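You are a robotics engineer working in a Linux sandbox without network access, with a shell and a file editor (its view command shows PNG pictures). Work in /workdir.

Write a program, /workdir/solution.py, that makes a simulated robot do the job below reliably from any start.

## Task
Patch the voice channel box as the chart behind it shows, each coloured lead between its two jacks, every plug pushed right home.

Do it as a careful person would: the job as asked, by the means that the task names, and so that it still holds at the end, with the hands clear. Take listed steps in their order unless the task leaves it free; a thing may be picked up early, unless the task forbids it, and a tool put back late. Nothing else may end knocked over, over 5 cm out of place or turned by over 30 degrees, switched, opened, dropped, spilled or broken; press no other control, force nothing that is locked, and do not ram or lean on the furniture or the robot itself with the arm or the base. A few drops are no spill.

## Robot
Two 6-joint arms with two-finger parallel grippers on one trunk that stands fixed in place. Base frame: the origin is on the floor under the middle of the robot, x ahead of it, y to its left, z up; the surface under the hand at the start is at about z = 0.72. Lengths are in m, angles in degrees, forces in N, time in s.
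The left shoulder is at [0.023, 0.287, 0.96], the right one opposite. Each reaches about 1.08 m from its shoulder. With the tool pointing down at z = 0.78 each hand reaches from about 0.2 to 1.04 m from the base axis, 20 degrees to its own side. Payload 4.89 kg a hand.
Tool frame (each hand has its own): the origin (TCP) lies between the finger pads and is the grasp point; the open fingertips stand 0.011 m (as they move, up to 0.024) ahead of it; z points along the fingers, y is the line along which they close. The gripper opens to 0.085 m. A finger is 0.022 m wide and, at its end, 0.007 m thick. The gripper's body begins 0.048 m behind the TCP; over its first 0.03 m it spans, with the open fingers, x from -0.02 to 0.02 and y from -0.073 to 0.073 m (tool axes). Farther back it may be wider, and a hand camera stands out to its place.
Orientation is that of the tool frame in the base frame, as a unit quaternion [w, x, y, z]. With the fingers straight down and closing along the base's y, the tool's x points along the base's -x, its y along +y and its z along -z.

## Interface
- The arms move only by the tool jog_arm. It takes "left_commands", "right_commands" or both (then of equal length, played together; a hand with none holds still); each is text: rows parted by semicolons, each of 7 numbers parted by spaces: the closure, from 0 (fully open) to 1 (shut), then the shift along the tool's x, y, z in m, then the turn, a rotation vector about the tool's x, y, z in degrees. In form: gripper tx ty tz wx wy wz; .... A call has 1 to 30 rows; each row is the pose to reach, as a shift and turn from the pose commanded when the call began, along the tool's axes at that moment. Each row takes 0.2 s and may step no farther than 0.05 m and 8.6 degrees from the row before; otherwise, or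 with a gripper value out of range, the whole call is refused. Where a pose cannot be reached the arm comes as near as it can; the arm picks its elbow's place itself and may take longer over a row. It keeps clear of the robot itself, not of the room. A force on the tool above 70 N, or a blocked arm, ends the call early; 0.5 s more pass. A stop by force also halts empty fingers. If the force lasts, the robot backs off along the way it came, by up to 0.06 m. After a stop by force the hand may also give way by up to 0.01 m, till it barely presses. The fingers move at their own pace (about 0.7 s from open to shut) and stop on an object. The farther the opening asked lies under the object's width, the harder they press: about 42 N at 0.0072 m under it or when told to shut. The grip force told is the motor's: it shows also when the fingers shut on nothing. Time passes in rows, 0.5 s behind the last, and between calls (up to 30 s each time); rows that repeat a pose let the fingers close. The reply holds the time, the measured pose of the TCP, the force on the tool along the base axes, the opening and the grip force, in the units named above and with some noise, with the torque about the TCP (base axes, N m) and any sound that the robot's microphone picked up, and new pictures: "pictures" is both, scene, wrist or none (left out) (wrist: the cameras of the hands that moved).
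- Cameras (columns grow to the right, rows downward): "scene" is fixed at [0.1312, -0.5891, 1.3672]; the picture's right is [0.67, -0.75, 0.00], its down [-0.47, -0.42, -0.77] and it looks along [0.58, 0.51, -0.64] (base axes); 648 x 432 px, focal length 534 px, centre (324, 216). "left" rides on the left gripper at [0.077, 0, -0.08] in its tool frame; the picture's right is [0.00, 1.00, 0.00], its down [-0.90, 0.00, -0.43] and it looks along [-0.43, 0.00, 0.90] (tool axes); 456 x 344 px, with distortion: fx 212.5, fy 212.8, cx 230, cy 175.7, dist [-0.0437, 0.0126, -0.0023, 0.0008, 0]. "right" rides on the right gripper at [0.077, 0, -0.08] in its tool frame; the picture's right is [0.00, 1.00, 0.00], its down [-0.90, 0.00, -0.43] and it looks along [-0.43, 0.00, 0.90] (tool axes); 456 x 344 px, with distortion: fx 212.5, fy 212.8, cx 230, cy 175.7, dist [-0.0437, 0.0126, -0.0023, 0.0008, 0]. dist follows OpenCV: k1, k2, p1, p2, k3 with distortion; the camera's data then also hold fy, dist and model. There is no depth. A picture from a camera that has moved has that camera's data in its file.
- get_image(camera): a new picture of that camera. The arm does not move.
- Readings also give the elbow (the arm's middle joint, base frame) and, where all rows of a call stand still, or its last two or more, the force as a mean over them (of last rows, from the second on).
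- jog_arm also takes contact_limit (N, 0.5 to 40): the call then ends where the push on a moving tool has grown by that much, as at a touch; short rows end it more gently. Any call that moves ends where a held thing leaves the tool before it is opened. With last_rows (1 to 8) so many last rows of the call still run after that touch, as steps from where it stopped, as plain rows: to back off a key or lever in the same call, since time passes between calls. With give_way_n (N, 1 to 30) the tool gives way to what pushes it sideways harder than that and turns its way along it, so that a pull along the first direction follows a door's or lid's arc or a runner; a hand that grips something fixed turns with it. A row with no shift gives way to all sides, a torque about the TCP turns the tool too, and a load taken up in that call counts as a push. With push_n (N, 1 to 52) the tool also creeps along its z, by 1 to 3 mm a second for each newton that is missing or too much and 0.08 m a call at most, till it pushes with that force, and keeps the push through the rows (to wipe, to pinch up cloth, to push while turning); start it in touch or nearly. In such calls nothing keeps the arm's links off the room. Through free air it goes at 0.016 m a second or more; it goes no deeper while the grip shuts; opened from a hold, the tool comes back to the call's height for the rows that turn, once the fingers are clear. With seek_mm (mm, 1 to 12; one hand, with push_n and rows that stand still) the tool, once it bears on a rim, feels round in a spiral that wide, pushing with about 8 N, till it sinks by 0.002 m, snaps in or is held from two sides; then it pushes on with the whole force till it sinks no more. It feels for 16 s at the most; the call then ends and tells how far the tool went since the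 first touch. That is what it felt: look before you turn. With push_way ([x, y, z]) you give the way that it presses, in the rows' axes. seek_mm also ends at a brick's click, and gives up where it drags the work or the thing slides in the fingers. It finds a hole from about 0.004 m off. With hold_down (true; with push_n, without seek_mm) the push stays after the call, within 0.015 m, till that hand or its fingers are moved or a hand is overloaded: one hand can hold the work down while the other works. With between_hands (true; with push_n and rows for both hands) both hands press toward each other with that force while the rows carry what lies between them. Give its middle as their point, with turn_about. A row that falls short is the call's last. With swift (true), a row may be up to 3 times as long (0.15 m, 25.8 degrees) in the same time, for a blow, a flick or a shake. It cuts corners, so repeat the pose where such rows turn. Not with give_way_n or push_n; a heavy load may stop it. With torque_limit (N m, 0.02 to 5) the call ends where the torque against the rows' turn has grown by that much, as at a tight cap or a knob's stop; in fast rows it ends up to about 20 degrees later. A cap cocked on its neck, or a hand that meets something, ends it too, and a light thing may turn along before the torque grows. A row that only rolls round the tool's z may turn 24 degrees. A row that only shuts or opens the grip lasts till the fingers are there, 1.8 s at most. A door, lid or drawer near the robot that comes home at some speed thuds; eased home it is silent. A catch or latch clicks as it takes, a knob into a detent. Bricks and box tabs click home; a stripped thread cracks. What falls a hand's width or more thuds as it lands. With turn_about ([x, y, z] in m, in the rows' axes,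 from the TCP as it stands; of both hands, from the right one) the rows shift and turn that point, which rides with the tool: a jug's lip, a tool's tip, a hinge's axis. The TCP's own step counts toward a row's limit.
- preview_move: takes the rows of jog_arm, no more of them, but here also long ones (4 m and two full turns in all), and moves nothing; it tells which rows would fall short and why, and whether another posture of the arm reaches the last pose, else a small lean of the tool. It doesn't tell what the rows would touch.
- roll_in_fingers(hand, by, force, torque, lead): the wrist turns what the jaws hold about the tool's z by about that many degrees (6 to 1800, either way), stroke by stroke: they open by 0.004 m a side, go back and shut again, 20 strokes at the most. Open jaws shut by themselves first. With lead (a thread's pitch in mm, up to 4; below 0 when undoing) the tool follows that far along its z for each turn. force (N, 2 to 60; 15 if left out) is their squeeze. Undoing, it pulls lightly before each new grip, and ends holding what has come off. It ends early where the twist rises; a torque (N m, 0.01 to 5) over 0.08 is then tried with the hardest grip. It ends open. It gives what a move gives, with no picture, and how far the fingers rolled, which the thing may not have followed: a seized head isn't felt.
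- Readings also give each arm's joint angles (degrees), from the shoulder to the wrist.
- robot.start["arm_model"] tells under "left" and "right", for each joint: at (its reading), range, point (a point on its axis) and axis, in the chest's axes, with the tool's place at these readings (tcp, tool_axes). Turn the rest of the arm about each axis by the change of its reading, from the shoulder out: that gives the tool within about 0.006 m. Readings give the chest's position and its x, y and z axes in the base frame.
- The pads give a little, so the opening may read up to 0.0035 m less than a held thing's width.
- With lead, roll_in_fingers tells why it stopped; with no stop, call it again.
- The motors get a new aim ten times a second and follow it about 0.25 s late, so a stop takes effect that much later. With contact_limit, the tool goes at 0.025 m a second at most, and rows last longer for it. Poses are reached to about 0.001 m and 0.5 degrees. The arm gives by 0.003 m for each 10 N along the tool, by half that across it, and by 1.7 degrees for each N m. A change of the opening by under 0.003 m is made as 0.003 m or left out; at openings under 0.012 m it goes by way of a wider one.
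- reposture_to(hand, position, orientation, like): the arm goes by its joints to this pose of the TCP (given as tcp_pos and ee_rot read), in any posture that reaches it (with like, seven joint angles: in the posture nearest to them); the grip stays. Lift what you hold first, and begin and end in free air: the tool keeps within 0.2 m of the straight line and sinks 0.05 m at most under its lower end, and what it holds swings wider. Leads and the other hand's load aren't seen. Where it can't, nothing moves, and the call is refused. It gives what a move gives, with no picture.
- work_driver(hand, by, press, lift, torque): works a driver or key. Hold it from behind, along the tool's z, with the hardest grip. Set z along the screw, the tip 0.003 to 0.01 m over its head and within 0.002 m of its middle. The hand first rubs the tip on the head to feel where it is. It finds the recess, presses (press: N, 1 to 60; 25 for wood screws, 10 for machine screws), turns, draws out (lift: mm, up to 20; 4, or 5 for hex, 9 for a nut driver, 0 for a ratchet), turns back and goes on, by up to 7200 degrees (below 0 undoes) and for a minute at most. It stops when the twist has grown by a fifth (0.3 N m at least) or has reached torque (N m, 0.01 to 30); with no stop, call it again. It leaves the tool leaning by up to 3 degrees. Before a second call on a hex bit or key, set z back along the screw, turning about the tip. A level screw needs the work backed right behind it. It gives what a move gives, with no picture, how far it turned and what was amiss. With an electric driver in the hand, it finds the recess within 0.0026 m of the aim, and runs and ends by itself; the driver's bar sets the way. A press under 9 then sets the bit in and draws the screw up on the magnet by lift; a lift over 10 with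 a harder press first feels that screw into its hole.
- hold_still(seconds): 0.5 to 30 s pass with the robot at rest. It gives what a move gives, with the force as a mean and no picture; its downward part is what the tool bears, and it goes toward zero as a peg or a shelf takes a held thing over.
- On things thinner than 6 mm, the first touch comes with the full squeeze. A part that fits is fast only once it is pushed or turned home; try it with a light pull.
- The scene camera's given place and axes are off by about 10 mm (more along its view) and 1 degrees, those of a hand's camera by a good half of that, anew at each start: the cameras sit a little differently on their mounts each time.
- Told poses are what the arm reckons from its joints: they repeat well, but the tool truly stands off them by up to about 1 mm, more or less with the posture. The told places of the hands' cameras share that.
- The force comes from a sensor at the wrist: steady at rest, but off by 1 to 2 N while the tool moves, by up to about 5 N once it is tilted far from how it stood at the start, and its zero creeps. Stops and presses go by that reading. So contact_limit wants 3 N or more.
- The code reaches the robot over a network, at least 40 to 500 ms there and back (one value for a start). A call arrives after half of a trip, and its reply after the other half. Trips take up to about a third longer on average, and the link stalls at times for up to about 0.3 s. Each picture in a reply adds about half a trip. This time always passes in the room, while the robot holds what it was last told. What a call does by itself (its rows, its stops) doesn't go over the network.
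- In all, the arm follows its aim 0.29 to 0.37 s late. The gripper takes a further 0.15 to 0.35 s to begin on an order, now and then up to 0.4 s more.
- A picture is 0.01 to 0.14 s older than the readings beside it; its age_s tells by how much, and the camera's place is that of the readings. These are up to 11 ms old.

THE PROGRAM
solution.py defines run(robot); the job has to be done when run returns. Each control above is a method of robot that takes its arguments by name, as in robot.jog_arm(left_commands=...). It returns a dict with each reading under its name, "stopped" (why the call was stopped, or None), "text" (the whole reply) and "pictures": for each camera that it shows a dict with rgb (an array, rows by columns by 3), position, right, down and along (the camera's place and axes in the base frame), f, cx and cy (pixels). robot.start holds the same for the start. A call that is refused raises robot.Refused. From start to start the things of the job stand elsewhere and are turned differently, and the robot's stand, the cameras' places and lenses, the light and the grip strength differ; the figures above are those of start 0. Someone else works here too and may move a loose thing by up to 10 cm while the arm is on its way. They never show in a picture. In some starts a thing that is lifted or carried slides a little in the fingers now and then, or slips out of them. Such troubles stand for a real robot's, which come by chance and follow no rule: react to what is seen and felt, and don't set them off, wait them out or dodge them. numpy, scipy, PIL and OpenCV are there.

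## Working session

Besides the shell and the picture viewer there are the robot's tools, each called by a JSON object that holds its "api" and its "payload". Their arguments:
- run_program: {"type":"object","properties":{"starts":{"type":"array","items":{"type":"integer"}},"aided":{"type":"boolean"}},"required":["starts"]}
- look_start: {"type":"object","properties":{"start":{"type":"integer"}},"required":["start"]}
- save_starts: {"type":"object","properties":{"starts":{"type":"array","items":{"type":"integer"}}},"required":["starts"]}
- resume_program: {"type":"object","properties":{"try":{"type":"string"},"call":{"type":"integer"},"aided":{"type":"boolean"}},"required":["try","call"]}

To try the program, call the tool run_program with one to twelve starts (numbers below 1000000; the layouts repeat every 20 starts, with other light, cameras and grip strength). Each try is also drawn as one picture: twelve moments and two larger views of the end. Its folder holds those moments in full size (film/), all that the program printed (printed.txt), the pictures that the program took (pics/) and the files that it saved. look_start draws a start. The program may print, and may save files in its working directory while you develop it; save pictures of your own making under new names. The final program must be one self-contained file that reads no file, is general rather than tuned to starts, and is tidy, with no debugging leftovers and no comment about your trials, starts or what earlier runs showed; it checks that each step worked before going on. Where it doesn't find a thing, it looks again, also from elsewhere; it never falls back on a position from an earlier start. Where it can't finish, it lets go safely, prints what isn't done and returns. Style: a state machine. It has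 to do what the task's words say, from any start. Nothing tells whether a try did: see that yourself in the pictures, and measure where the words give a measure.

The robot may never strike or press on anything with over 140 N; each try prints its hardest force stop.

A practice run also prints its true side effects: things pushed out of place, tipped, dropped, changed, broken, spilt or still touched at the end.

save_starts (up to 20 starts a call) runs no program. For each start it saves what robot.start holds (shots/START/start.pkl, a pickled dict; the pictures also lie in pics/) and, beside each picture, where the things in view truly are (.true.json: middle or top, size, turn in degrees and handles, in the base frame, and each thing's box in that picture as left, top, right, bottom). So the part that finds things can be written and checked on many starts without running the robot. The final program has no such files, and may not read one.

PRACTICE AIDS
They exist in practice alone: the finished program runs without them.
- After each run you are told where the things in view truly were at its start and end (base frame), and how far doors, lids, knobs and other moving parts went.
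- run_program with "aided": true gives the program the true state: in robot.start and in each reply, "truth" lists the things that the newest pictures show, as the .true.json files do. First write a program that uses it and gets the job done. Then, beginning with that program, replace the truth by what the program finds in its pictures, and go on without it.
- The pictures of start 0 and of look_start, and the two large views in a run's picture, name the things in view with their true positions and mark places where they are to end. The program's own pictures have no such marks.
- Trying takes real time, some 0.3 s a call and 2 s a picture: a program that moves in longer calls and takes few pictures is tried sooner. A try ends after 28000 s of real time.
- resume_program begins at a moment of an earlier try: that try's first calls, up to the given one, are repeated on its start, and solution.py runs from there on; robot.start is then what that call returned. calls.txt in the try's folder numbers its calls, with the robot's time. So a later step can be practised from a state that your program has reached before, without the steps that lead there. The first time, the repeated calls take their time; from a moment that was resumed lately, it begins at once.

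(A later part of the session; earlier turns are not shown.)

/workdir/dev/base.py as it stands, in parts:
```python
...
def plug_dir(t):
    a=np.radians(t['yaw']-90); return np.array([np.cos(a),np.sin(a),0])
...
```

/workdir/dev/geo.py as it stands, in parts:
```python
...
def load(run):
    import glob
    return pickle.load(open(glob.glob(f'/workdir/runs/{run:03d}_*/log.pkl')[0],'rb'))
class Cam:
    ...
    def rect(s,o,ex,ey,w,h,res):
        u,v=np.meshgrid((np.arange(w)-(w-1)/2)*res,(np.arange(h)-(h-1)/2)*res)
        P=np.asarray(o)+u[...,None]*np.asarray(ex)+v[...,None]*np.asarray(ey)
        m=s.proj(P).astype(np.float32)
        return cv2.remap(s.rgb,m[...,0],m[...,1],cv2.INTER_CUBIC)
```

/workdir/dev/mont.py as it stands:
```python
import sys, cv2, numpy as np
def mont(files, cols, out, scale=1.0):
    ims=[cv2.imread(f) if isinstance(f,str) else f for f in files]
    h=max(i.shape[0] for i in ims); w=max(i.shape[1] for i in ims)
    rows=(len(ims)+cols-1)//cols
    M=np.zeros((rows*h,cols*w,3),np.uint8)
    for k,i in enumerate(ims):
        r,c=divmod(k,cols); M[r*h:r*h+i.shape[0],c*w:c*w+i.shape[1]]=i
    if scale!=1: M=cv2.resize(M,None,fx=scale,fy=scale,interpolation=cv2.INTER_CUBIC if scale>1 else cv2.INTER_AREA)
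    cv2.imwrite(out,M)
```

{"api": "run_program", "payload": {"starts": [0,1,2,4,5,6,7,9,15,16,17,19], "aided": true}}

```text
start 0: the program ran to its end; ended at 53 s after 24 calls; force stops 0; side effects: none; picture: runs/005_start0/film.png
truly, at the start (base frame, m): red jumper lead middle [0.598, 0.035, 0.723]; red jumper plug middle [0.481, 0.042, 0.727], turned -120.0 degrees; red jumper plug middle [0.498, 0.073, 0.727], turned -120.0 degrees; yellow jumper lead middle [0.602, -0.305, 0.723]; yellow jumper plug middle [0.491, -0.329, 0.727], turned -62.0 degrees; yellow jumper plug middle [0.508, -0.36, 0.727], turned -62.0 degrees; white jumper lead middle [0.772, 0.152, 0.723]; white jumper plug middle [0.657, 0.134, 0.727], turned -90.0 degrees; white jumper plug middle [0.657, 0.17, 0.727], turned -90.0 degrees; blue jumper lead middle [0.717, -0.383, 0.723]; blue jumper plug middle [0.605, -0.35, 0.727], turned -98.0 degrees; blue jumper plug middle [0.6, -0.386, 0.727], turned -98.0 degrees; low diffuser block middle [0.585, 0.275, 0.747], turned -87.0 degrees; low diffuser block middle [0.66, 0.275, 0.747], turned -88.0 degrees; tall diffuser block middle [0.735, 0.275, 0.772], turned -94.0 degrees; medium diffuser block middle [0.66, 0.35, 0.76], turned -87.0 degrees
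truly, at the end (base frame, m): red jumper lead middle [0.598, 0.035, 0.723]; red jumper plug middle [0.481, 0.042, 0.727], turned -120.0 degrees; red jumper plug middle [0.498, 0.073, 0.727], turned -120.0 degrees; yellow jumper lead middle [0.602, -0.305, 0.723]; yellow jumper plug middle [0.491, -0.329, 0.727], turned -62.0 degrees; yellow jumper plug middle [0.508, -0.36, 0.727], turned -62.0 degrees; white jumper lead middle [0.772, 0.152, 0.723]; white jumper plug middle [0.657, 0.134, 0.727], turned -90.0 degrees; white jumper plug middle [0.657, 0.17, 0.727], turned -90.0 degrees; blue jumper lead middle [0.717, -0.383, 0.723]; blue jumper plug middle [0.605, -0.35, 0.727], turned -98.0 degrees; blue jumper plug middle [0.6, -0.386, 0.727], turned -98.0 degrees; low diffuser block middle [0.585, 0.275, 0.747], turned -87.0 degrees; low diffuser block middle [0.66, 0.275, 0.747], turned -88.0 degrees; tall diffuser block middle [0.735, 0.275, 0.772], turned -94.0 degrees; medium diffuser block middle [0.66, 0.35, 0.76], turned -87.0 degrees

start 1: the program ran to its end; ended at 48 s after 24 calls; force stops 0; side effects: none; picture: runs/005_start1/film.png
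truly, at the start (base frame, m): red jumper lead middle [0.692, 0.177, 0.723]; red jumper plug middle [0.574, 0.188, 0.727], turned -115.0 degrees; red jumper plug middle [0.59, 0.221, 0.727], turned -115.0 degrees; yellow jumper lead middle [0.668, -0.225, 0.723]; yellow jumper plug middle [0.561, -0.178, 0.727], turned -105.0 degrees; yellow jumper plug middle [0.552, -0.213, 0.727], turned -105.0 degrees; white jumper lead middle [0.875, 0.243, 0.723]; white jumper plug middle [0.769, 0.29, 0.727], turned -123.0 degrees; white jumper plug middle [0.789, 0.32, 0.727], turned -123.0 degrees; blue jumper lead middle [0.633, -0.118, 0.723]; blue jumper plug middle [0.527, -0.074, 0.727], turned -80.0 degrees; blue jumper plug middle [0.533, -0.109, 0.727], turned -80.0 degrees; low diffuser block middle [0.635, 0.425, 0.747], turned -87.0 degrees; low diffuser block middle [0.71, 0.425, 0.747], turned -88.0 degrees; tall diffuser block middle [0.785, 0.425, 0.772], turned -94.0 degrees; medium diffuser block middle [0.71, 0.5, 0.76], turned -87.0 degrees
truly, at the end (base frame, m): red jumper lead middle [0.692, 0.177, 0.723]; red jumper plug middle [0.574, 0.188, 0.727], turned -115.0 degrees; red jumper plug middle [0.59, 0.221, 0.727], turned -115.0 degrees; yellow jumper lead middle [0.668, -0.225, 0.723]; yellow jumper plug middle [0.561, -0.178, 0.727], turned -105.0 degrees; yellow jumper plug middle [0.552, -0.213, 0.727], turned -105.0 degrees; white jumper lead middle [0.875, 0.243, 0.723]; white jumper plug middle [0.769, 0.29, 0.727], turned -123.0 degrees; white jumper plug middle [0.789, 0.32, 0.727], turned -123.0 degrees; blue jumper lead middle [0.633, -0.118, 0.723]; blue jumper plug middle [0.527, -0.074, 0.727], turned -80.0 degrees; blue jumper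 plug middle [0.533, -0.109, 0.727], turned -80.0 degrees; tall diffuser block middle [0.785, 0.425, 0.772], turned -94.0 degrees; low diffuser block middle [0.71, 0.425, 0.747], turned -88.0 degrees; low diffuser block middle [0.635, 0.425, 0.747], turned -87.0 degrees; medium diffuser block middle [0.71, 0.5, 0.76], turned -87.0 degrees

start 2: the program ran to its end; ended at 52 s after 24 calls; force stops 0; side effects: none; picture: runs/005_start2/film.png
truly, at the start (base frame, m): red jumper lead middle [0.769, 0.211, 0.723]; red jumper plug middle [0.661, 0.216, 0.727], turned -124.0 degrees; red jumper plug middle [0.681, 0.245, 0.727], turned -124.0 degrees; yellow jumper lead middle [0.806, -0.269, 0.723]; yellow jumper plug middle [0.693, -0.294, 0.727], turned -68.0 degrees; yellow jumper plug middle [0.706, -0.328, 0.727], turned -68.0 degrees; white jumper lead middle [0.721, 0.297, 0.723]; white jumper plug middle [0.604, 0.304, 0.727], turned -102.0 degrees; white jumper plug middle [0.612, 0.339, 0.727], turned -102.0 degrees; blue jumper lead middle [0.564, -0.143, 0.723]; blue jumper plug middle [0.486, -0.056, 0.727], turned -129.0 degrees; blue jumper plug middle [0.464, -0.084, 0.727], turned -129.0 degrees; tall diffuser block middle [0.735, 0.425, 0.772], turned -94.0 degrees; low diffuser block middle [0.66, 0.425, 0.747], turned -88.0 degrees; low diffuser block middle [0.585, 0.425, 0.747], turned -87.0 degrees; medium diffuser block middle [0.66, 0.5, 0.76], turned -87.0 degrees
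truly, at the end (base frame, m): red jumper lead middle [0.769, 0.211, 0.723]; red jumper plug middle [0.661, 0.216, 0.727], turned -124.0 degrees; red jumper plug middle [0.681, 0.245, 0.727], turned -124.0 degrees; yellow jumper lead middle [0.806, -0.269, 0.723]; yellow jumper plug middle [0.693, -0.294, 0.727], turned -68.0 degrees; yellow jumper plug middle [0.706, -0.328, 0.727], turned -68.0 degrees; white jumper lead middle [0.721, 0.297, 0.723]; white jumper plug middle [0.604, 0.304, 0.727], turned -102.0 degrees; white jumper plug middle [0.612, 0.339, 0.727], turned -102.0 degrees; blue jumper lead middle [0.564, -0.143, 0.723]; blue jumper plug middle [0.486, -0.056, 0.727], turned -129.0 degrees; blue jumper plug middle [0.464, -0.084, 0.727], turned -129.0 degrees; low diffuser block middle [0.585, 0.425, 0.747], turned -87.0 degrees; low diffuser block middle [0.66, 0.425, 0.747], turned -88.0 degrees; short diffuser block middle [0.585, 0.5, 0.735], turned -94.0 degrees; tall diffuser block middle [0.735, 0.425, 0.772], turned -94.0 degrees

start 4: the program ran to its end; ended at 53 s after 24 calls; force stops 0; side effects: none; picture: runs/005_start4/film.png
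truly, at the start (base frame, m): red jumper lead middle [0.61, 0.143, 0.723]; red jumper plug middle [0.52, 0.071, 0.727], turned -59.0 degrees; red jumper plug middle [0.501, 0.1, 0.727], turned -63.0 degrees; yellow jumper lead middle [0.839, -0.29, 0.723]; yellow jumper plug middle [0.723, -0.283, 0.727], turned -85.0 degrees; yellow jumper plug middle [0.727, -0.318, 0.727], turned -85.0 degrees; white jumper lead middle [0.634, 0.233, 0.734]; white jumper plug middle [0.532, 0.183, 0.727], turned 139.0 degrees; white jumper plug middle [0.519, 0.217, 0.727], turned -73.0 degrees; blue jumper lead middle [0.596, -0.162, 0.723]; blue jumper plug middle [0.513, -0.082, 0.727], turned -102.0 degrees; blue jumper plug middle [0.506, -0.118, 0.727], turned -102.0 degrees; low diffuser block middle [0.585, 0.375, 0.747], turned -87.0 degrees; low diffuser block middle [0.66, 0.375, 0.747], turned -88.0 degrees; tall diffuser block middle [0.735, 0.375, 0.772], turned -94.0 degrees; bell dome middle [0.63, -0.535, 0.729], turned -90.0 degrees
truly, at the end (base frame, m): red jumper lead middle [0.61, 0.143, 0.723]; red jumper plug middle [0.52, 0.071, 0.727], turned -59.0 degrees; red jumper plug middle [0.501, 0.1, 0.727], turned -63.0 degrees; yellow jumper lead middle [0.839, -0.29, 0.723]; yellow jumper plug middle [0.723, -0.283, 0.727], turned -85.0 degrees; yellow jumper plug middle [0.727, -0.318, 0.727], turned -85.0 degrees; white jumper lead middle [0.634, 0.233, 0.734]; white jumper plug middle [0.532, 0.183, 0.727], turned 139.0 degrees; white jumper plug middle [0.519, 0.217, 0.727], turned -73.0 degrees; blue jumper lead middle [0.596, -0.162, 0.723]; blue jumper plug middle [0.513, -0.082, 0.727], turned -102.0 degrees; blue jumper plug middle [0.506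, -0.118, 0.727], turned -102.0 degrees; low diffuser block middle [0.585, 0.375, 0.747], turned -87.0 degrees; low diffuser block middle [0.66, 0.375, 0.747], turned -88.0 degrees; short diffuser block middle [0.585, 0.45, 0.735], turned -94.0 degrees; medium diffuser block middle [0.66, 0.45, 0.76], turned -87.0 degrees

start 5: the program ran to its end; ended at 60 s after 24 calls; force stops 0; side effects: none; picture: runs/005_start5/film.png
truly, at the start (base frame, m): red jumper lead middle [0.661, 0.218, 0.723]; red jumper plug middle [0.572, 0.155, 0.727], turned -51.0 degrees; red jumper plug middle [0.549, 0.183, 0.727], turned -51.0 degrees; yellow jumper lead middle [0.814, -0.395, 0.723]; yellow jumper plug middle [0.702, -0.365, 0.727], turned -96.0 degrees; yellow jumper plug middle [0.698, -0.401, 0.727], turned -96.0 degrees; white jumper lead middle [0.812, 0.297, 0.723]; white jumper plug middle [0.704, 0.256, 0.727], turned -78.0 degrees; white jumper plug middle [0.696, 0.291, 0.727], turned -78.0 degrees; blue jumper lead middle [0.624, -0.158, 0.724]; blue jumper plug middle [0.537, -0.101, 0.727], turned -75.0 degrees; blue jumper plug middle [0.546, -0.135, 0.727], turned -75.0 degrees; tall diffuser block middle [0.785, 0.375, 0.772], turned -94.0 degrees; low diffuser block middle [0.71, 0.375, 0.747], turned -88.0 degrees; low diffuser block middle [0.635, 0.375, 0.747], turned -87.0 degrees; medium diffuser block middle [0.71, 0.45, 0.76], turned -87.0 degrees
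truly, at the end (base frame, m): red jumper lead middle [0.661, 0.218, 0.723]; red jumper plug middle [0.572, 0.155, 0.727], turned -51.0 degrees; red jumper plug middle [0.549, 0.183, 0.727], turned -51.0 degrees; yellow jumper lead middle [0.814, -0.395, 0.723]; yellow jumper plug middle [0.702, -0.365, 0.727], turned -96.0 degrees; yellow jumper plug middle [0.698, -0.401, 0.727], turned -96.0 degrees; white jumper lead middle [0.812, 0.297, 0.723]; white jumper plug middle [0.704, 0.256, 0.727], turned -78.0 degrees; white jumper plug middle [0.696, 0.291, 0.727], turned -78.0 degrees; blue jumper lead middle [0.624, -0.158, 0.724]; blue jumper plug middle [0.537, -0.101, 0.727], turned -75.0 degrees; blue jumper plug middle [0.546, -0.135, 0.727], turned -75.0 degrees; low diffuser block middle [0.635, 0.375, 0.747], turned -87.0 degrees; low diffuser block middle [0.71, 0.375, 0.747], turned -88.0 degrees; tall diffuser block middle [0.785, 0.375, 0.772], turned -94.0 degrees; medium diffuser block middle [0.71, 0.45, 0.76], turned -87.0 degrees

start 6: the program ran to its end; ended at 49 s after 24 calls; force stops 0; side effects: none; picture: runs/005_start6/film.png
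truly, at the start (base frame, m): red jumper lead middle [0.6, 0.111, 0.725]; red jumper plug middle [0.505, 0.044, 0.727], turned -63.0 degrees; red jumper plug middle [0.489, 0.076, 0.727], turned -67.0 degrees; yellow jumper lead middle [0.713, -0.315, 0.723]; yellow jumper plug middle [0.607, -0.363, 0.727], turned -57.0 degrees; yellow jumper plug middle [0.626, -0.393, 0.727], turned -57.0 degrees; white jumper lead middle [0.651, 0.17, 0.726]; white jumper plug middle [0.539, 0.147, 0.727], turned -90.0 degrees; white jumper plug middle [0.535, 0.184, 0.727], turned -88.0 degrees; blue jumper lead middle [0.599, -0.183, 0.78]; blue jumper plug middle [0.525, -0.148, 0.727], turned -102.0 degrees; blue jumper plug middle [0.518, -0.183, 0.727], turned -102.0 degrees; low diffuser block middle [0.535, 0.325, 0.747], turned -87.0 degrees; tall diffuser block middle [0.685, 0.325, 0.772], turned -94.0 degrees; low diffuser block middle [0.61, 0.325, 0.747], turned -88.0 degrees; voice channel box middle [0.686, -0.097, 0.743], turned -99.0 degrees
truly, at the end (base frame, m): red jumper lead middle [0.6, 0.111, 0.725]; red jumper plug middle [0.505, 0.044, 0.727], turned -63.0 degrees; red jumper plug middle [0.489, 0.076, 0.727], turned -67.0 degrees; yellow jumper lead middle [0.713, -0.315, 0.723]; yellow jumper plug middle [0.607, -0.363, 0.727], turned -57.0 degrees; yellow jumper plug middle [0.626, -0.393, 0.727], turned -57.0 degrees; white jumper lead middle [0.651, 0.17, 0.726]; white jumper plug middle [0.539, 0.147, 0.727], turned -90.0 degrees; white jumper plug middle [0.535, 0.184, 0.727], turned -88.0 degrees; blue jumper lead middle [0.599, -0.183, 0.78]; blue jumper plug middle [0.525, -0.148, 0.727], turned -102.0 degrees; blue jumper plug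 middle [0.518, -0.183, 0.727], turned -102.0 degrees; low diffuser block middle [0.535, 0.325, 0.747], turned -87.0 degrees; low diffuser block middle [0.61, 0.325, 0.747], turned -88.0 degrees; short diffuser block middle [0.535, 0.4, 0.735], turned -94.0 degrees; tall diffuser block middle [0.685, 0.325, 0.772], turned -94.0 degrees
    {}

start 7: the program ran to its end; ended at 52 s after 24 calls; force stops 0; side effects: none; picture: runs/005_start7/film.png
truly, at the start (base frame, m): red jumper lead middle [0.662, 0.051, 0.725]; red jumper plug middle [0.556, 0.019, 0.727], turned -111.0 degrees; red jumper plug middle [0.569, 0.052, 0.727], turned -111.0 degrees; yellow jumper lead middle [0.863, -0.422, 0.723]; yellow jumper plug middle [0.75, -0.394, 0.727], turned -95.0 degrees; yellow jumper plug middle [0.747, -0.43, 0.727], turned -95.0 degrees; white jumper lead middle [0.654, 0.105, 0.723]; white jumper plug middle [0.54, 0.135, 0.727], turned -125.0 degrees; white jumper plug middle [0.56, 0.165, 0.727], turned -125.0 degrees; blue jumper lead middle [0.741, -0.266, 0.723]; blue jumper plug middle [0.628, -0.301, 0.727], turned -56.0 degrees; blue jumper plug middle [0.648, -0.33, 0.727], turned -56.0 degrees; low diffuser block middle [0.635, 0.325, 0.747], turned -87.0 degrees; low diffuser block middle [0.71, 0.325, 0.747], turned -88.0 degrees; tall diffuser block middle [0.785, 0.325, 0.772], turned -94.0 degrees; short diffuser block middle [0.635, 0.4, 0.735], turned -94.0 degrees
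truly, at the end (base frame, m): red jumper lead middle [0.662, 0.051, 0.725]; red jumper plug middle [0.556, 0.019, 0.727], turned -111.0 degrees; red jumper plug middle [0.569, 0.052, 0.727], turned -111.0 degrees; yellow jumper lead middle [0.863, -0.422, 0.723]; yellow jumper plug middle [0.75, -0.394, 0.727], turned -95.0 degrees; yellow jumper plug middle [0.747, -0.43, 0.727], turned -95.0 degrees; white jumper lead middle [0.654, 0.105, 0.723]; white jumper plug middle [0.54, 0.135, 0.727], turned -125.0 degrees; white jumper plug middle [0.56, 0.165, 0.727], turned -125.0 degrees; blue jumper lead middle [0.741, -0.266, 0.723]; blue jumper plug middle [0.628, -0.301, 0.727], turned -56.0 degrees; blue jumper plug middle [0.648, -0.33, 0.727], turned -56.0 degrees; low diffuser block middle [0.635, 0.325, 0.747], turned -87.0 degrees; low diffuser block middle [0.71, 0.325, 0.747], turned -88.0 degrees; short diffuser block middle [0.635, 0.4, 0.735], turned -94.0 degrees; medium diffuser block middle [0.71, 0.4, 0.76], turned -87.0 degrees
    {}

start 9: the program ran to its end; ended at 48 s after 24 calls; force stops 0; side effects: none; picture: runs/005_start9/film.png
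truly, at the start (base frame, m): red jumper lead middle [0.654, 0.127, 0.723]; red jumper plug middle [0.57, 0.047, 0.727], turned -56.0 degrees; red jumper plug middle [0.549, 0.077, 0.727], turned -56.0 degrees; yellow jumper lead middle [0.637, -0.145, 0.723]; yellow jumper plug middle [0.529, -0.189, 0.727], turned -59.0 degrees; yellow jumper plug middle [0.548, -0.22, 0.727], turned -59.0 degrees; white jumper lead middle [0.651, 0.281, 0.723]; white jumper plug middle [0.568, 0.199, 0.727], turned -54.0 degrees; white jumper plug middle [0.547, 0.229, 0.727], turned -54.0 degrees; blue jumper lead middle [0.809, -0.194, 0.723]; blue jumper plug middle [0.701, -0.239, 0.727], turned -59.0 degrees; blue jumper plug middle [0.72, -0.269, 0.727], turned -59.0 degrees; low diffuser block middle [0.635, 0.375, 0.747], turned -87.0 degrees; tall diffuser block middle [0.785, 0.375, 0.772], turned -94.0 degrees; low diffuser block middle [0.71, 0.375, 0.747], turned -88.0 degrees; medium diffuser block middle [0.71, 0.45, 0.76], turned -87.0 degrees
truly, at the end (base frame, m): red jumper lead middle [0.654, 0.127, 0.723]; red jumper plug middle [0.57, 0.047, 0.727], turned -56.0 degrees; red jumper plug middle [0.549, 0.077, 0.727], turned -56.0 degrees; yellow jumper lead middle [0.637, -0.145, 0.723]; yellow jumper plug middle [0.529, -0.189, 0.727], turned -59.0 degrees; yellow jumper plug middle [0.548, -0.22, 0.727], turned -59.0 degrees; white jumper lead middle [0.651, 0.281, 0.723]; white jumper plug middle [0.568, 0.199, 0.727], turned -54.0 degrees; white jumper plug middle [0.547, 0.229, 0.727], turned -54.0 degrees; blue jumper lead middle [0.809, -0.194, 0.723]; blue jumper plug middle [0.701, -0.239, 0.727], turned -59.0 degrees; blue jumper plug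 middle [0.72, -0.269, 0.727], turned -59.0 degrees; low diffuser block middle [0.635, 0.375, 0.747], turned -87.0 degrees; low diffuser block middle [0.71, 0.375, 0.747], turned -88.0 degrees; short diffuser block middle [0.635, 0.45, 0.735], turned -94.0 degrees; medium diffuser block middle [0.71, 0.45, 0.76], turned -87.0 degrees
    {}
    {}

start 15: the program ran to its end; ended at 57 s after 24 calls; force stops 0; side effects: none; picture: runs/005_start15/film.png
truly, at the start (base frame, m): red jumper lead middle [0.711, 0.284, 0.723]; red jumper plug middle [0.595, 0.272, 0.727], turned -93.0 degrees; red jumper plug middle [0.597, 0.308, 0.727], turned -93.0 degrees; yellow jumper lead middle [0.706, -0.239, 0.725]; yellow jumper plug middle [0.591, -0.217, 0.727], turned -88.0 degrees; yellow jumper plug middle [0.59, -0.256, 0.727], turned -93.0 degrees; white jumper lead middle [0.824, 0.404, 0.723]; white jumper plug middle [0.714, 0.366, 0.727], turned -80.0 degrees; white jumper plug middle [0.708, 0.402, 0.727], turned -80.0 degrees; blue jumper lead middle [0.673, -0.201, 0.723]; blue jumper plug middle [0.58, -0.13, 0.727], turned -119.0 degrees; blue jumper plug middle [0.563, -0.162, 0.727], turned -117.0 degrees; voice channel box middle [0.709, 0.086, 0.743], turned -99.0 degrees; bell dome middle [0.68, -0.435, 0.729], turned -90.0 degrees; low diffuser block middle [0.635, 0.475, 0.747], turned -87.0 degrees; low diffuser block middle [0.71, 0.475, 0.747], turned -88.0 degrees
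truly, at the end (base frame, m): red jumper lead middle [0.711, 0.284, 0.723]; red jumper plug middle [0.595, 0.272, 0.727], turned -93.0 degrees; red jumper plug middle [0.597, 0.308, 0.727], turned -93.0 degrees; yellow jumper lead middle [0.706, -0.239, 0.725]; yellow jumper plug middle [0.591, -0.217, 0.727], turned -88.0 degrees; yellow jumper plug middle [0.59, -0.256, 0.727], turned -93.0 degrees; white jumper lead middle [0.824, 0.404, 0.723]; white jumper plug middle [0.714, 0.366, 0.727], turned -80.0 degrees; white jumper plug middle [0.708, 0.402, 0.727], turned -80.0 degrees; blue jumper lead middle [0.673, -0.201, 0.723]; blue jumper plug middle [0.58, -0.13, 0.727], turned -119.0 degrees; blue jumper plug middle [0.563, -0.162, 0.727], turned -117.0 degrees; low diffuser block middle [0.635, 0.475, 0.747], turned -87.0 degrees; low diffuser block middle [0.71, 0.475, 0.747], turned -88.0 degrees; tall diffuser block middle [0.785, 0.475, 0.772], turned -94.0 degrees; medium diffuser block middle [0.71, 0.55, 0.76], turned -87.0 degrees

start 16: the program ran to its end; ended at 51 s after 24 calls; force stops 0; side effects: none; picture: runs/005_start16/film.png
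truly, at the start (base frame, m): red jumper lead middle [0.686, 0.248, 0.723]; red jumper plug middle [0.569, 0.25, 0.727], turned -115.0 degrees; red jumper plug middle [0.584, 0.283, 0.727], turned -115.0 degrees; yellow jumper lead middle [0.65, -0.114, 0.723]; yellow jumper plug middle [0.542, -0.089, 0.727], turned -66.0 degrees; yellow jumper plug middle [0.557, -0.122, 0.727], turned -66.0 degrees; white jumper lead middle [0.832, 0.446, 0.723]; white jumper plug middle [0.738, 0.378, 0.727], turned -63.0 degrees; white jumper plug middle [0.721, 0.41, 0.727], turned -63.0 degrees; blue jumper lead middle [0.84, -0.129, 0.723]; blue jumper plug middle [0.741, -0.095, 0.727], turned -91.0 degrees; blue jumper plug middle [0.741, -0.131, 0.727], turned -91.0 degrees; low diffuser block middle [0.635, 0.475, 0.747], turned -87.0 degrees; hinge post middle [0.501, -0.427, 0.741], turned -90.0 degrees; low diffuser block middle [0.71, 0.475, 0.747], turned -88.0 degrees; short diffuser block middle [0.635, 0.55, 0.735], turned -94.0 degrees
truly, at the end (base frame, m): red jumper lead middle [0.686, 0.248, 0.723]; red jumper plug middle [0.569, 0.25, 0.727], turned -115.0 degrees; red jumper plug middle [0.584, 0.283, 0.727], turned -115.0 degrees; yellow jumper lead middle [0.65, -0.114, 0.723]; yellow jumper plug middle [0.542, -0.089, 0.727], turned -66.0 degrees; yellow jumper plug middle [0.557, -0.122, 0.727], turned -66.0 degrees; white jumper lead middle [0.832, 0.446, 0.723]; white jumper plug middle [0.738, 0.378, 0.727], turned -63.0 degrees; white jumper plug middle [0.721, 0.41, 0.727], turned -63.0 degrees; blue jumper lead middle [0.84, -0.129, 0.723]; blue jumper plug middle [0.741, -0.095, 0.727], turned -91.0 degrees; blue jumper plug middle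 [0.741, -0.131, 0.727], turned -91.0 degrees; low diffuser block middle [0.71, 0.475, 0.747], turned -88.0 degrees; low diffuser block middle [0.635, 0.475, 0.747], turned -87.0 degrees; tall diffuser block middle [0.785, 0.475, 0.772], turned -94.0 degrees; medium diffuser block middle [0.71, 0.55, 0.76], turned -87.0 degrees
    {}

start 17: the program ran to its end; ended at 51 s after 24 calls; force stops 0; side effects: none; picture: runs/005_start17/film.png
truly, at the start (base frame, m): red jumper lead middle [0.839, 0.238, 0.724]; red jumper plug middle [0.749, 0.164, 0.727], turned -60.0 degrees; red jumper plug middle [0.729, 0.196, 0.727], turned -60.0 degrees; yellow jumper lead middle [0.835, -0.375, 0.723]; yellow jumper plug middle [0.726, -0.334, 0.727], turned -102.0 degrees; yellow jumper plug middle [0.719, -0.369, 0.727], turned -102.0 degrees; white jumper lead middle [0.739, 0.238, 0.723]; white jumper plug middle [0.627, 0.207, 0.727], turned -83.0 degrees; white jumper plug middle [0.623, 0.243, 0.727], turned -83.0 degrees; blue jumper lead middle [0.639, -0.168, 0.723]; blue jumper plug middle [0.526, -0.167, 0.727], turned -56.0 degrees; blue jumper plug middle [0.546, -0.197, 0.727], turned -56.0 degrees; low diffuser block middle [0.635, 0.375, 0.747], turned -87.0 degrees; low diffuser block middle [0.71, 0.375, 0.747], turned -88.0 degrees; tall diffuser block middle [0.785, 0.375, 0.772], turned -94.0 degrees; medium diffuser block middle [0.71, 0.45, 0.76], turned -87.0 degrees
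truly, at the end (base frame, m): red jumper lead middle [0.839, 0.238, 0.724]; red jumper plug middle [0.749, 0.164, 0.727], turned -60.0 degrees; red jumper plug middle [0.729, 0.196, 0.727], turned -60.0 degrees; yellow jumper lead middle [0.835, -0.375, 0.723]; yellow jumper plug middle [0.726, -0.334, 0.727], turned -102.0 degrees; yellow jumper plug middle [0.719, -0.369, 0.727], turned -102.0 degrees; white jumper lead middle [0.739, 0.238, 0.723]; white jumper plug middle [0.627, 0.207, 0.727], turned -83.0 degrees; white jumper plug middle [0.623, 0.243, 0.727], turned -83.0 degrees; blue jumper lead middle [0.639, -0.168, 0.723]; blue jumper plug middle [0.526, -0.167, 0.727], turned -56.0 degrees; blue jumper plug middle [0.546, -0.197, 0.727], turned -56.0 degrees; low diffuser block middle [0.635, 0.375, 0.747], turned -87.0 degrees; low diffuser block middle [0.71, 0.375, 0.747], turned -88.0 degrees; short diffuser block middle [0.635, 0.45, 0.735], turned -94.0 degrees; tall diffuser block middle [0.785, 0.375, 0.772], turned -94.0 degrees
    {}

start 19: the program ran to its end; ended at 55 s after 24 calls; force stops 0; side effects: none; picture: runs/005_start19/film.png
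truly, at the start (base frame, m): red jumper lead middle [0.589, 0.258, 0.723]; red jumper plug middle [0.501, 0.182, 0.727], turned -58.0 degrees; red jumper plug middle [0.482, 0.212, 0.727], turned -58.0 degrees; yellow jumper lead middle [0.735, -0.321, 0.723]; yellow jumper plug middle [0.619, -0.307, 0.727], turned -88.0 degrees; yellow jumper plug middle [0.62, -0.343, 0.727], turned -88.0 degrees; white jumper lead middle [0.807, 0.304, 0.723]; white jumper plug middle [0.707, 0.315, 0.727], turned -116.0 degrees; white jumper plug middle [0.723, 0.347, 0.727], turned -116.0 degrees; blue jumper lead middle [0.612, -0.157, 0.723]; blue jumper plug middle [0.496, -0.138, 0.727], turned -85.0 degrees; blue jumper plug middle [0.499, -0.173, 0.727], turned -85.0 degrees; tall diffuser block middle [0.735, 0.425, 0.772], turned -94.0 degrees; voice channel box middle [0.668, 0.013, 0.743], turned -70.0 degrees; low diffuser block middle [0.66, 0.425, 0.747], turned -88.0 degrees; low diffuser block middle [0.585, 0.425, 0.747], turned -87.0 degrees
truly, at the end (base frame, m): red jumper lead middle [0.589, 0.258, 0.723]; red jumper plug middle [0.501, 0.182, 0.727], turned -58.0 degrees; red jumper plug middle [0.482, 0.212, 0.727], turned -58.0 degrees; yellow jumper lead middle [0.735, -0.321, 0.723]; yellow jumper plug middle [0.619, -0.307, 0.727], turned -88.0 degrees; yellow jumper plug middle [0.62, -0.343, 0.727], turned -88.0 degrees; white jumper lead middle [0.807, 0.304, 0.723]; white jumper plug middle [0.707, 0.315, 0.727], turned -116.0 degrees; white jumper plug middle [0.723, 0.347, 0.727], turned -116.0 degrees; blue jumper lead middle [0.612, -0.157, 0.723]; blue jumper plug middle [0.496, -0.138, 0.727], turned -85.0 degrees; blue jumper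 plug middle [0.499, -0.173, 0.727], turned -85.0 degrees; tall diffuser block middle [0.735, 0.425, 0.772], turned -94.0 degrees; low diffuser block middle [0.66, 0.425, 0.747], turned -88.0 degrees; low diffuser block middle [0.585, 0.425, 0.747], turned -87.0 degrees; medium diffuser block middle [0.66, 0.5, 0.76], turned -87.0 degrees
```

```bash
cd /workdir/dev; cat >> geo.py <<'E'
import glob,re
def loadall(run):
    out={}
    for f in glob.glob(f'/workdir/runs/{run:03d}_*/log.pkl'):
        out[int(re.search(r'start(\d+)',f).group(1))]=pickle.load(open(f,'rb'))
    return dict(sorted(out.items()))
E
python3 - <<'E'
from geo import *
from mont import mont
D=loadall(5)
ims=[]
for s,(st,log) in D.items():
    tr={}
    for t,r in log:
        for x in r.get('truth',[]):
            if x['name'] in('voice chain chart','voice channel box'): tr[x['name']]=(x['centre'],x['yaw'])
    print(s,tr,[ (i,r['stopped'][:90]) for i,(t,r) in enumerate(log) if r['stopped']])
    pics=[(h,r['pictures'][h]) for t,r in log for h in r.get('pictures',{})]
    if s in (1,6,9,15,17,19):
        ims+=[np.ascontiguousarray(pics[k][1]['rgb'][::-1,::-1,::-1]) for k in (0,-11)]
mont(ims,4,'z.png')
st,log=load(3)
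st,log=D[4]
pics=[(h,r['pictures'][h]) for t,r in log for h in r.get('pictures',{})]
cv2.imwrite('z2.png',cv2.resize(np.hstack([pics[k][1]['rgb'][::-1,::-1,::-1] for k in (5,6)]),None,fx=1.6,fy=1.6,interpolation=cv2.INTER_CUBIC))
E
```

```text
0 {'voice channel box': ([0.65, -0.133, 0.743], -103.0), 'voice chain chart': ([0.901, -0.108, 0.853], -91.0)} []
1 {'voice channel box': ([0.724, 0.011, 0.743], -82.0), 'voice chain chart': ([0.967, -0.019, 0.853], -90.0)} []
2 {'voice channel box': ([0.699, 0.024, 0.743], -99.0), 'voice chain chart': ([0.915, 0.025, 0.853], -93.0)} []
4 {'voice channel box': ([0.685, -0.048, 0.743], -84.0), 'voice chain chart': ([0.927, 0.036, 0.853], -86.0)} []
5 {'voice channel box': ([0.72, -0.037, 0.743], -98.0), 'voice chain chart': ([0.968, -0.022, 0.853], -91.0)} []
6 {'voice channel box': ([0.686, -0.097, 0.743], -99.0), 'voice chain chart': ([0.891, -0.115, 0.853], -90.0)} []
7 {'voice channel box': ([0.747, -0.082, 0.743], -100.0), 'voice chain chart': ([0.997, -0.114, 0.853], -90.0)} []
9 {'voice channel box': ([0.764, -0.027, 0.743], -79.0), 'voice chain chart': ([0.98, 0.06, 0.853], -92.0)} []
15 {'voice channel box': ([0.709, 0.086, 0.743], -99.0), 'voice chain chart': ([0.969, 0.098, 0.853], -87.0)} []
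16 {'voice channel box': ([0.768, 0.083, 0.743], -100.0), 'voice chain chart': ([0.986, 0.036, 0.853], -92.0)} []
17 {'voice channel box': ([0.75, -0.038, 0.743], -105.0), 'voice chain chart': ([0.978, -0.047, 0.853], -88.0)} []
19 {'voice channel box': ([0.668, 0.013, 0.743], -70.0), 'voice chain chart': ([0.923, 0.077, 0.853], -94.0)} []
```

View /workdir/dev/z.png

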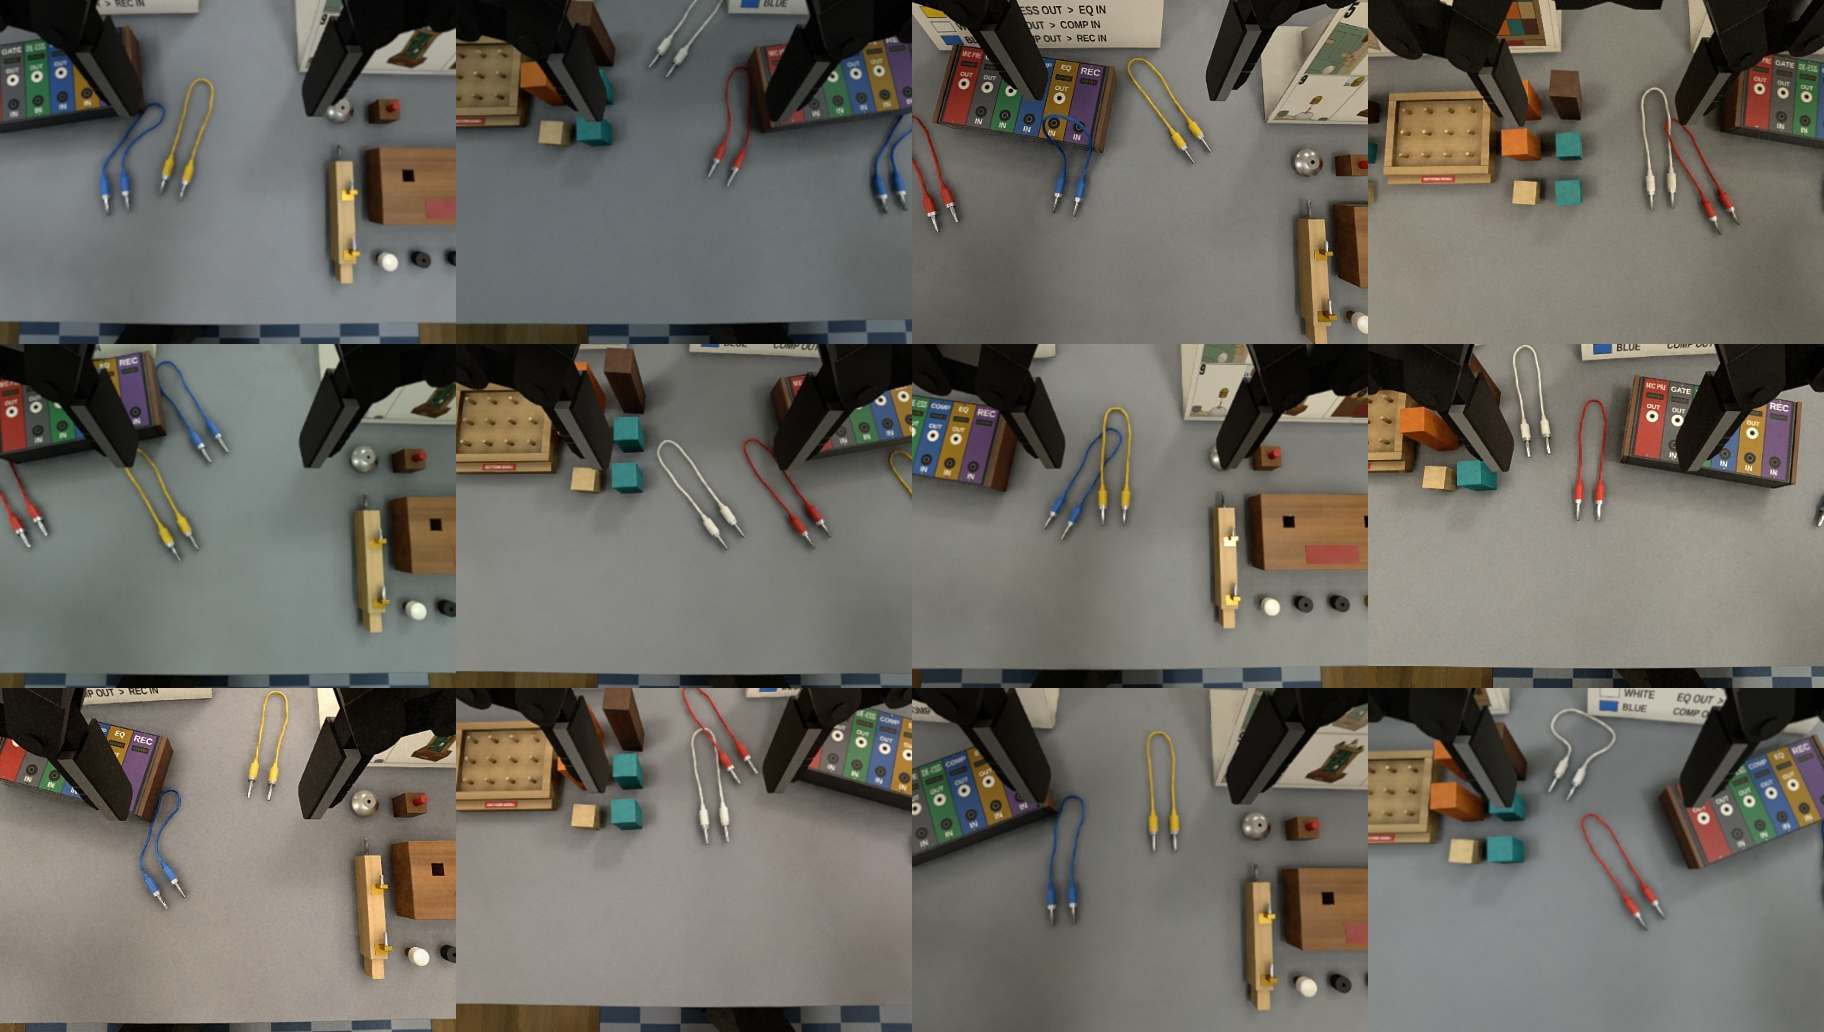

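View /workdir/dev/z2.png

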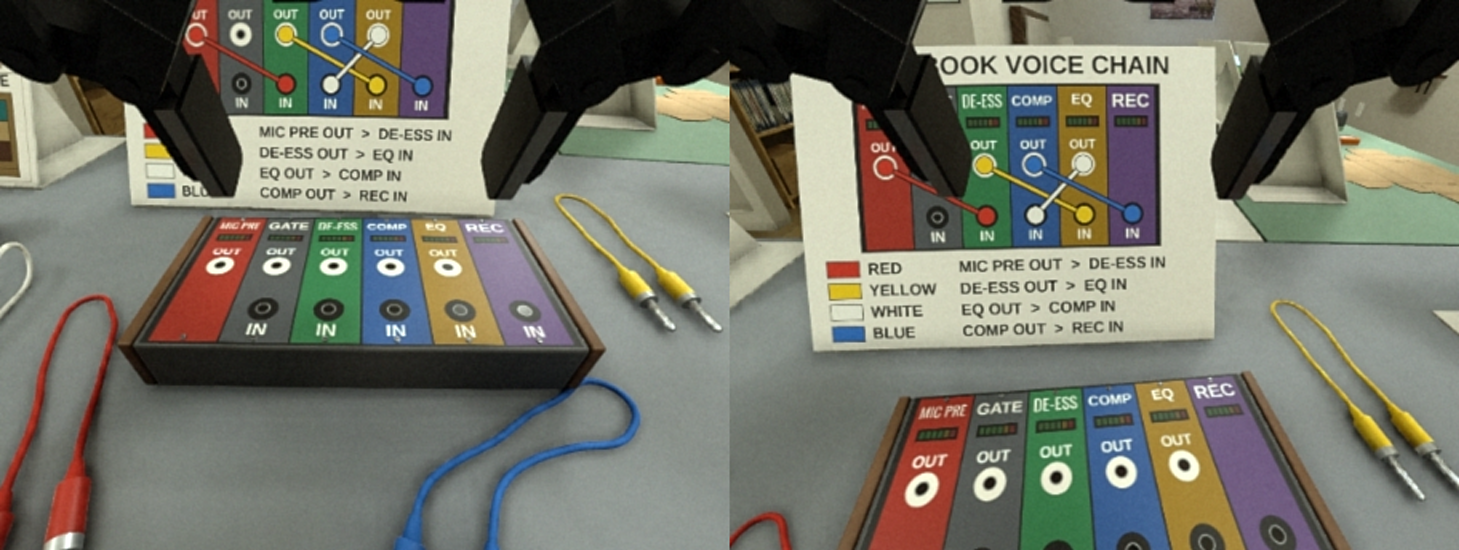

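```bash
cd /workdir/dev; python3 - <<'E'
from geo import *
from mont import mont
D=loadall(5)
rows=[]; S={}
for s,(st,log) in D.items():
    row=[]
    for t,r in log:
        for h,p in r.get('pictures',{}).items():
            c=Cam(p); im=p['rgb'].astype(float)
    pics=[(h,r['pictures'][h],r['truth']) for t,r in log for h in r.get('pictures',{})]
    for col,k in (('blue',-15),('yellow',-13),('red',-4),('white',-2),('white',-1)):
        h,p,tr=pics[k]; c=Cam(p)
        t=[t for t in tr if t['name']==col+' jumper plug'][-1]; d=plug_dir(t)
        im=c.rect(t['centre'],np.cross([0,0,1],d),d,70,200,0.0005); row.append(im[...,::-1])
        a=p['rgb'].reshape(-1,3).astype(float); sat=(a.max(1)-a.min(1))/(a.max(1)+1)
        tb=np.median(a[(sat<0.2)&(a.mean(1)>50)],0)
        b=im[60:90].reshape(-1,3)/tb
        key={'blue':b[:,2]-b[:,0],'red':b[:,0]-b[:,1],'yellow':b[:,0]-b[:,2],'white':b.sum(1)}[col]
        S.setdefault(col,[]).append(b[key>np.percentile(key,75)].mean(0))
    rows.append(np.hstack(row))
mont(rows,4,'z.png',1.3)
for k,v in S.items(): print(k,np.round(np.min(v,0),2),np.round(np.mean(v,0),2),np.round(np.max(v,0),2))
st,log=D[4]
pics=[(h,r['pictures'][h],r['truth']) for t,r in log for h in r.get('pictures',{})]
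a=np.radians(4); ex=np.array([np.sin(a),-np.cos(a),0]); back=np.array([np.cos(a),np.sin(a),0]); l=np.radians(28)
up=back*np.sin(l)+np.array([0,0,np.cos(l)])
foot=np.array([0.927,0.036,0.72])-back*0.0965
im=Cam(pics[6][1]).rect(foot+up*0.15,ex,-up,1000,700,0.0005)
cv2.imwrite('z2.png',im[...,::-1])
im=Cam(pics[2][1]).rect([0.685,-0.048,0.766],[np.sin(.105),-np.cos(.105),0],[-np.cos(.105),-np.sin(.105),0],300,160,0.001).astype(float)
tb=np.median(im[155:,:100].reshape(-1,3),0)
print(tb,[np.round(np.median(im[92:104,int(150+(j-2.5)*41)-12:int(150+(j-2.5)*41)+12].reshape(-1,3),0)/tb,2) for j in range(6)])
E
```

```text
blue [0.39 0.7  1.18] [0.47 0.78 1.27] [0.56 0.86 1.38]
yellow [1.33 1.15 0.25] [1.61 1.33 0.35] [1.73 1.42 0.63]
red [1.3  0.48 0.38] [1.49 0.55 0.45] [1.7  0.68 0.58]
white [1.44 1.46 1.44] [1.77 1.73 1.63] [2.   1.91 1.79]
[103.5 107.  100. ] [array([1.62, 0.82, 0.76]), array([0.89, 0.9 , 0.89]), array([0.59, 1.07, 0.72]), array([0.65, 0.92, 1.43]), array([1.62, 1.29, 0.66]), array([1.16, 0.97, 1.35])]
```

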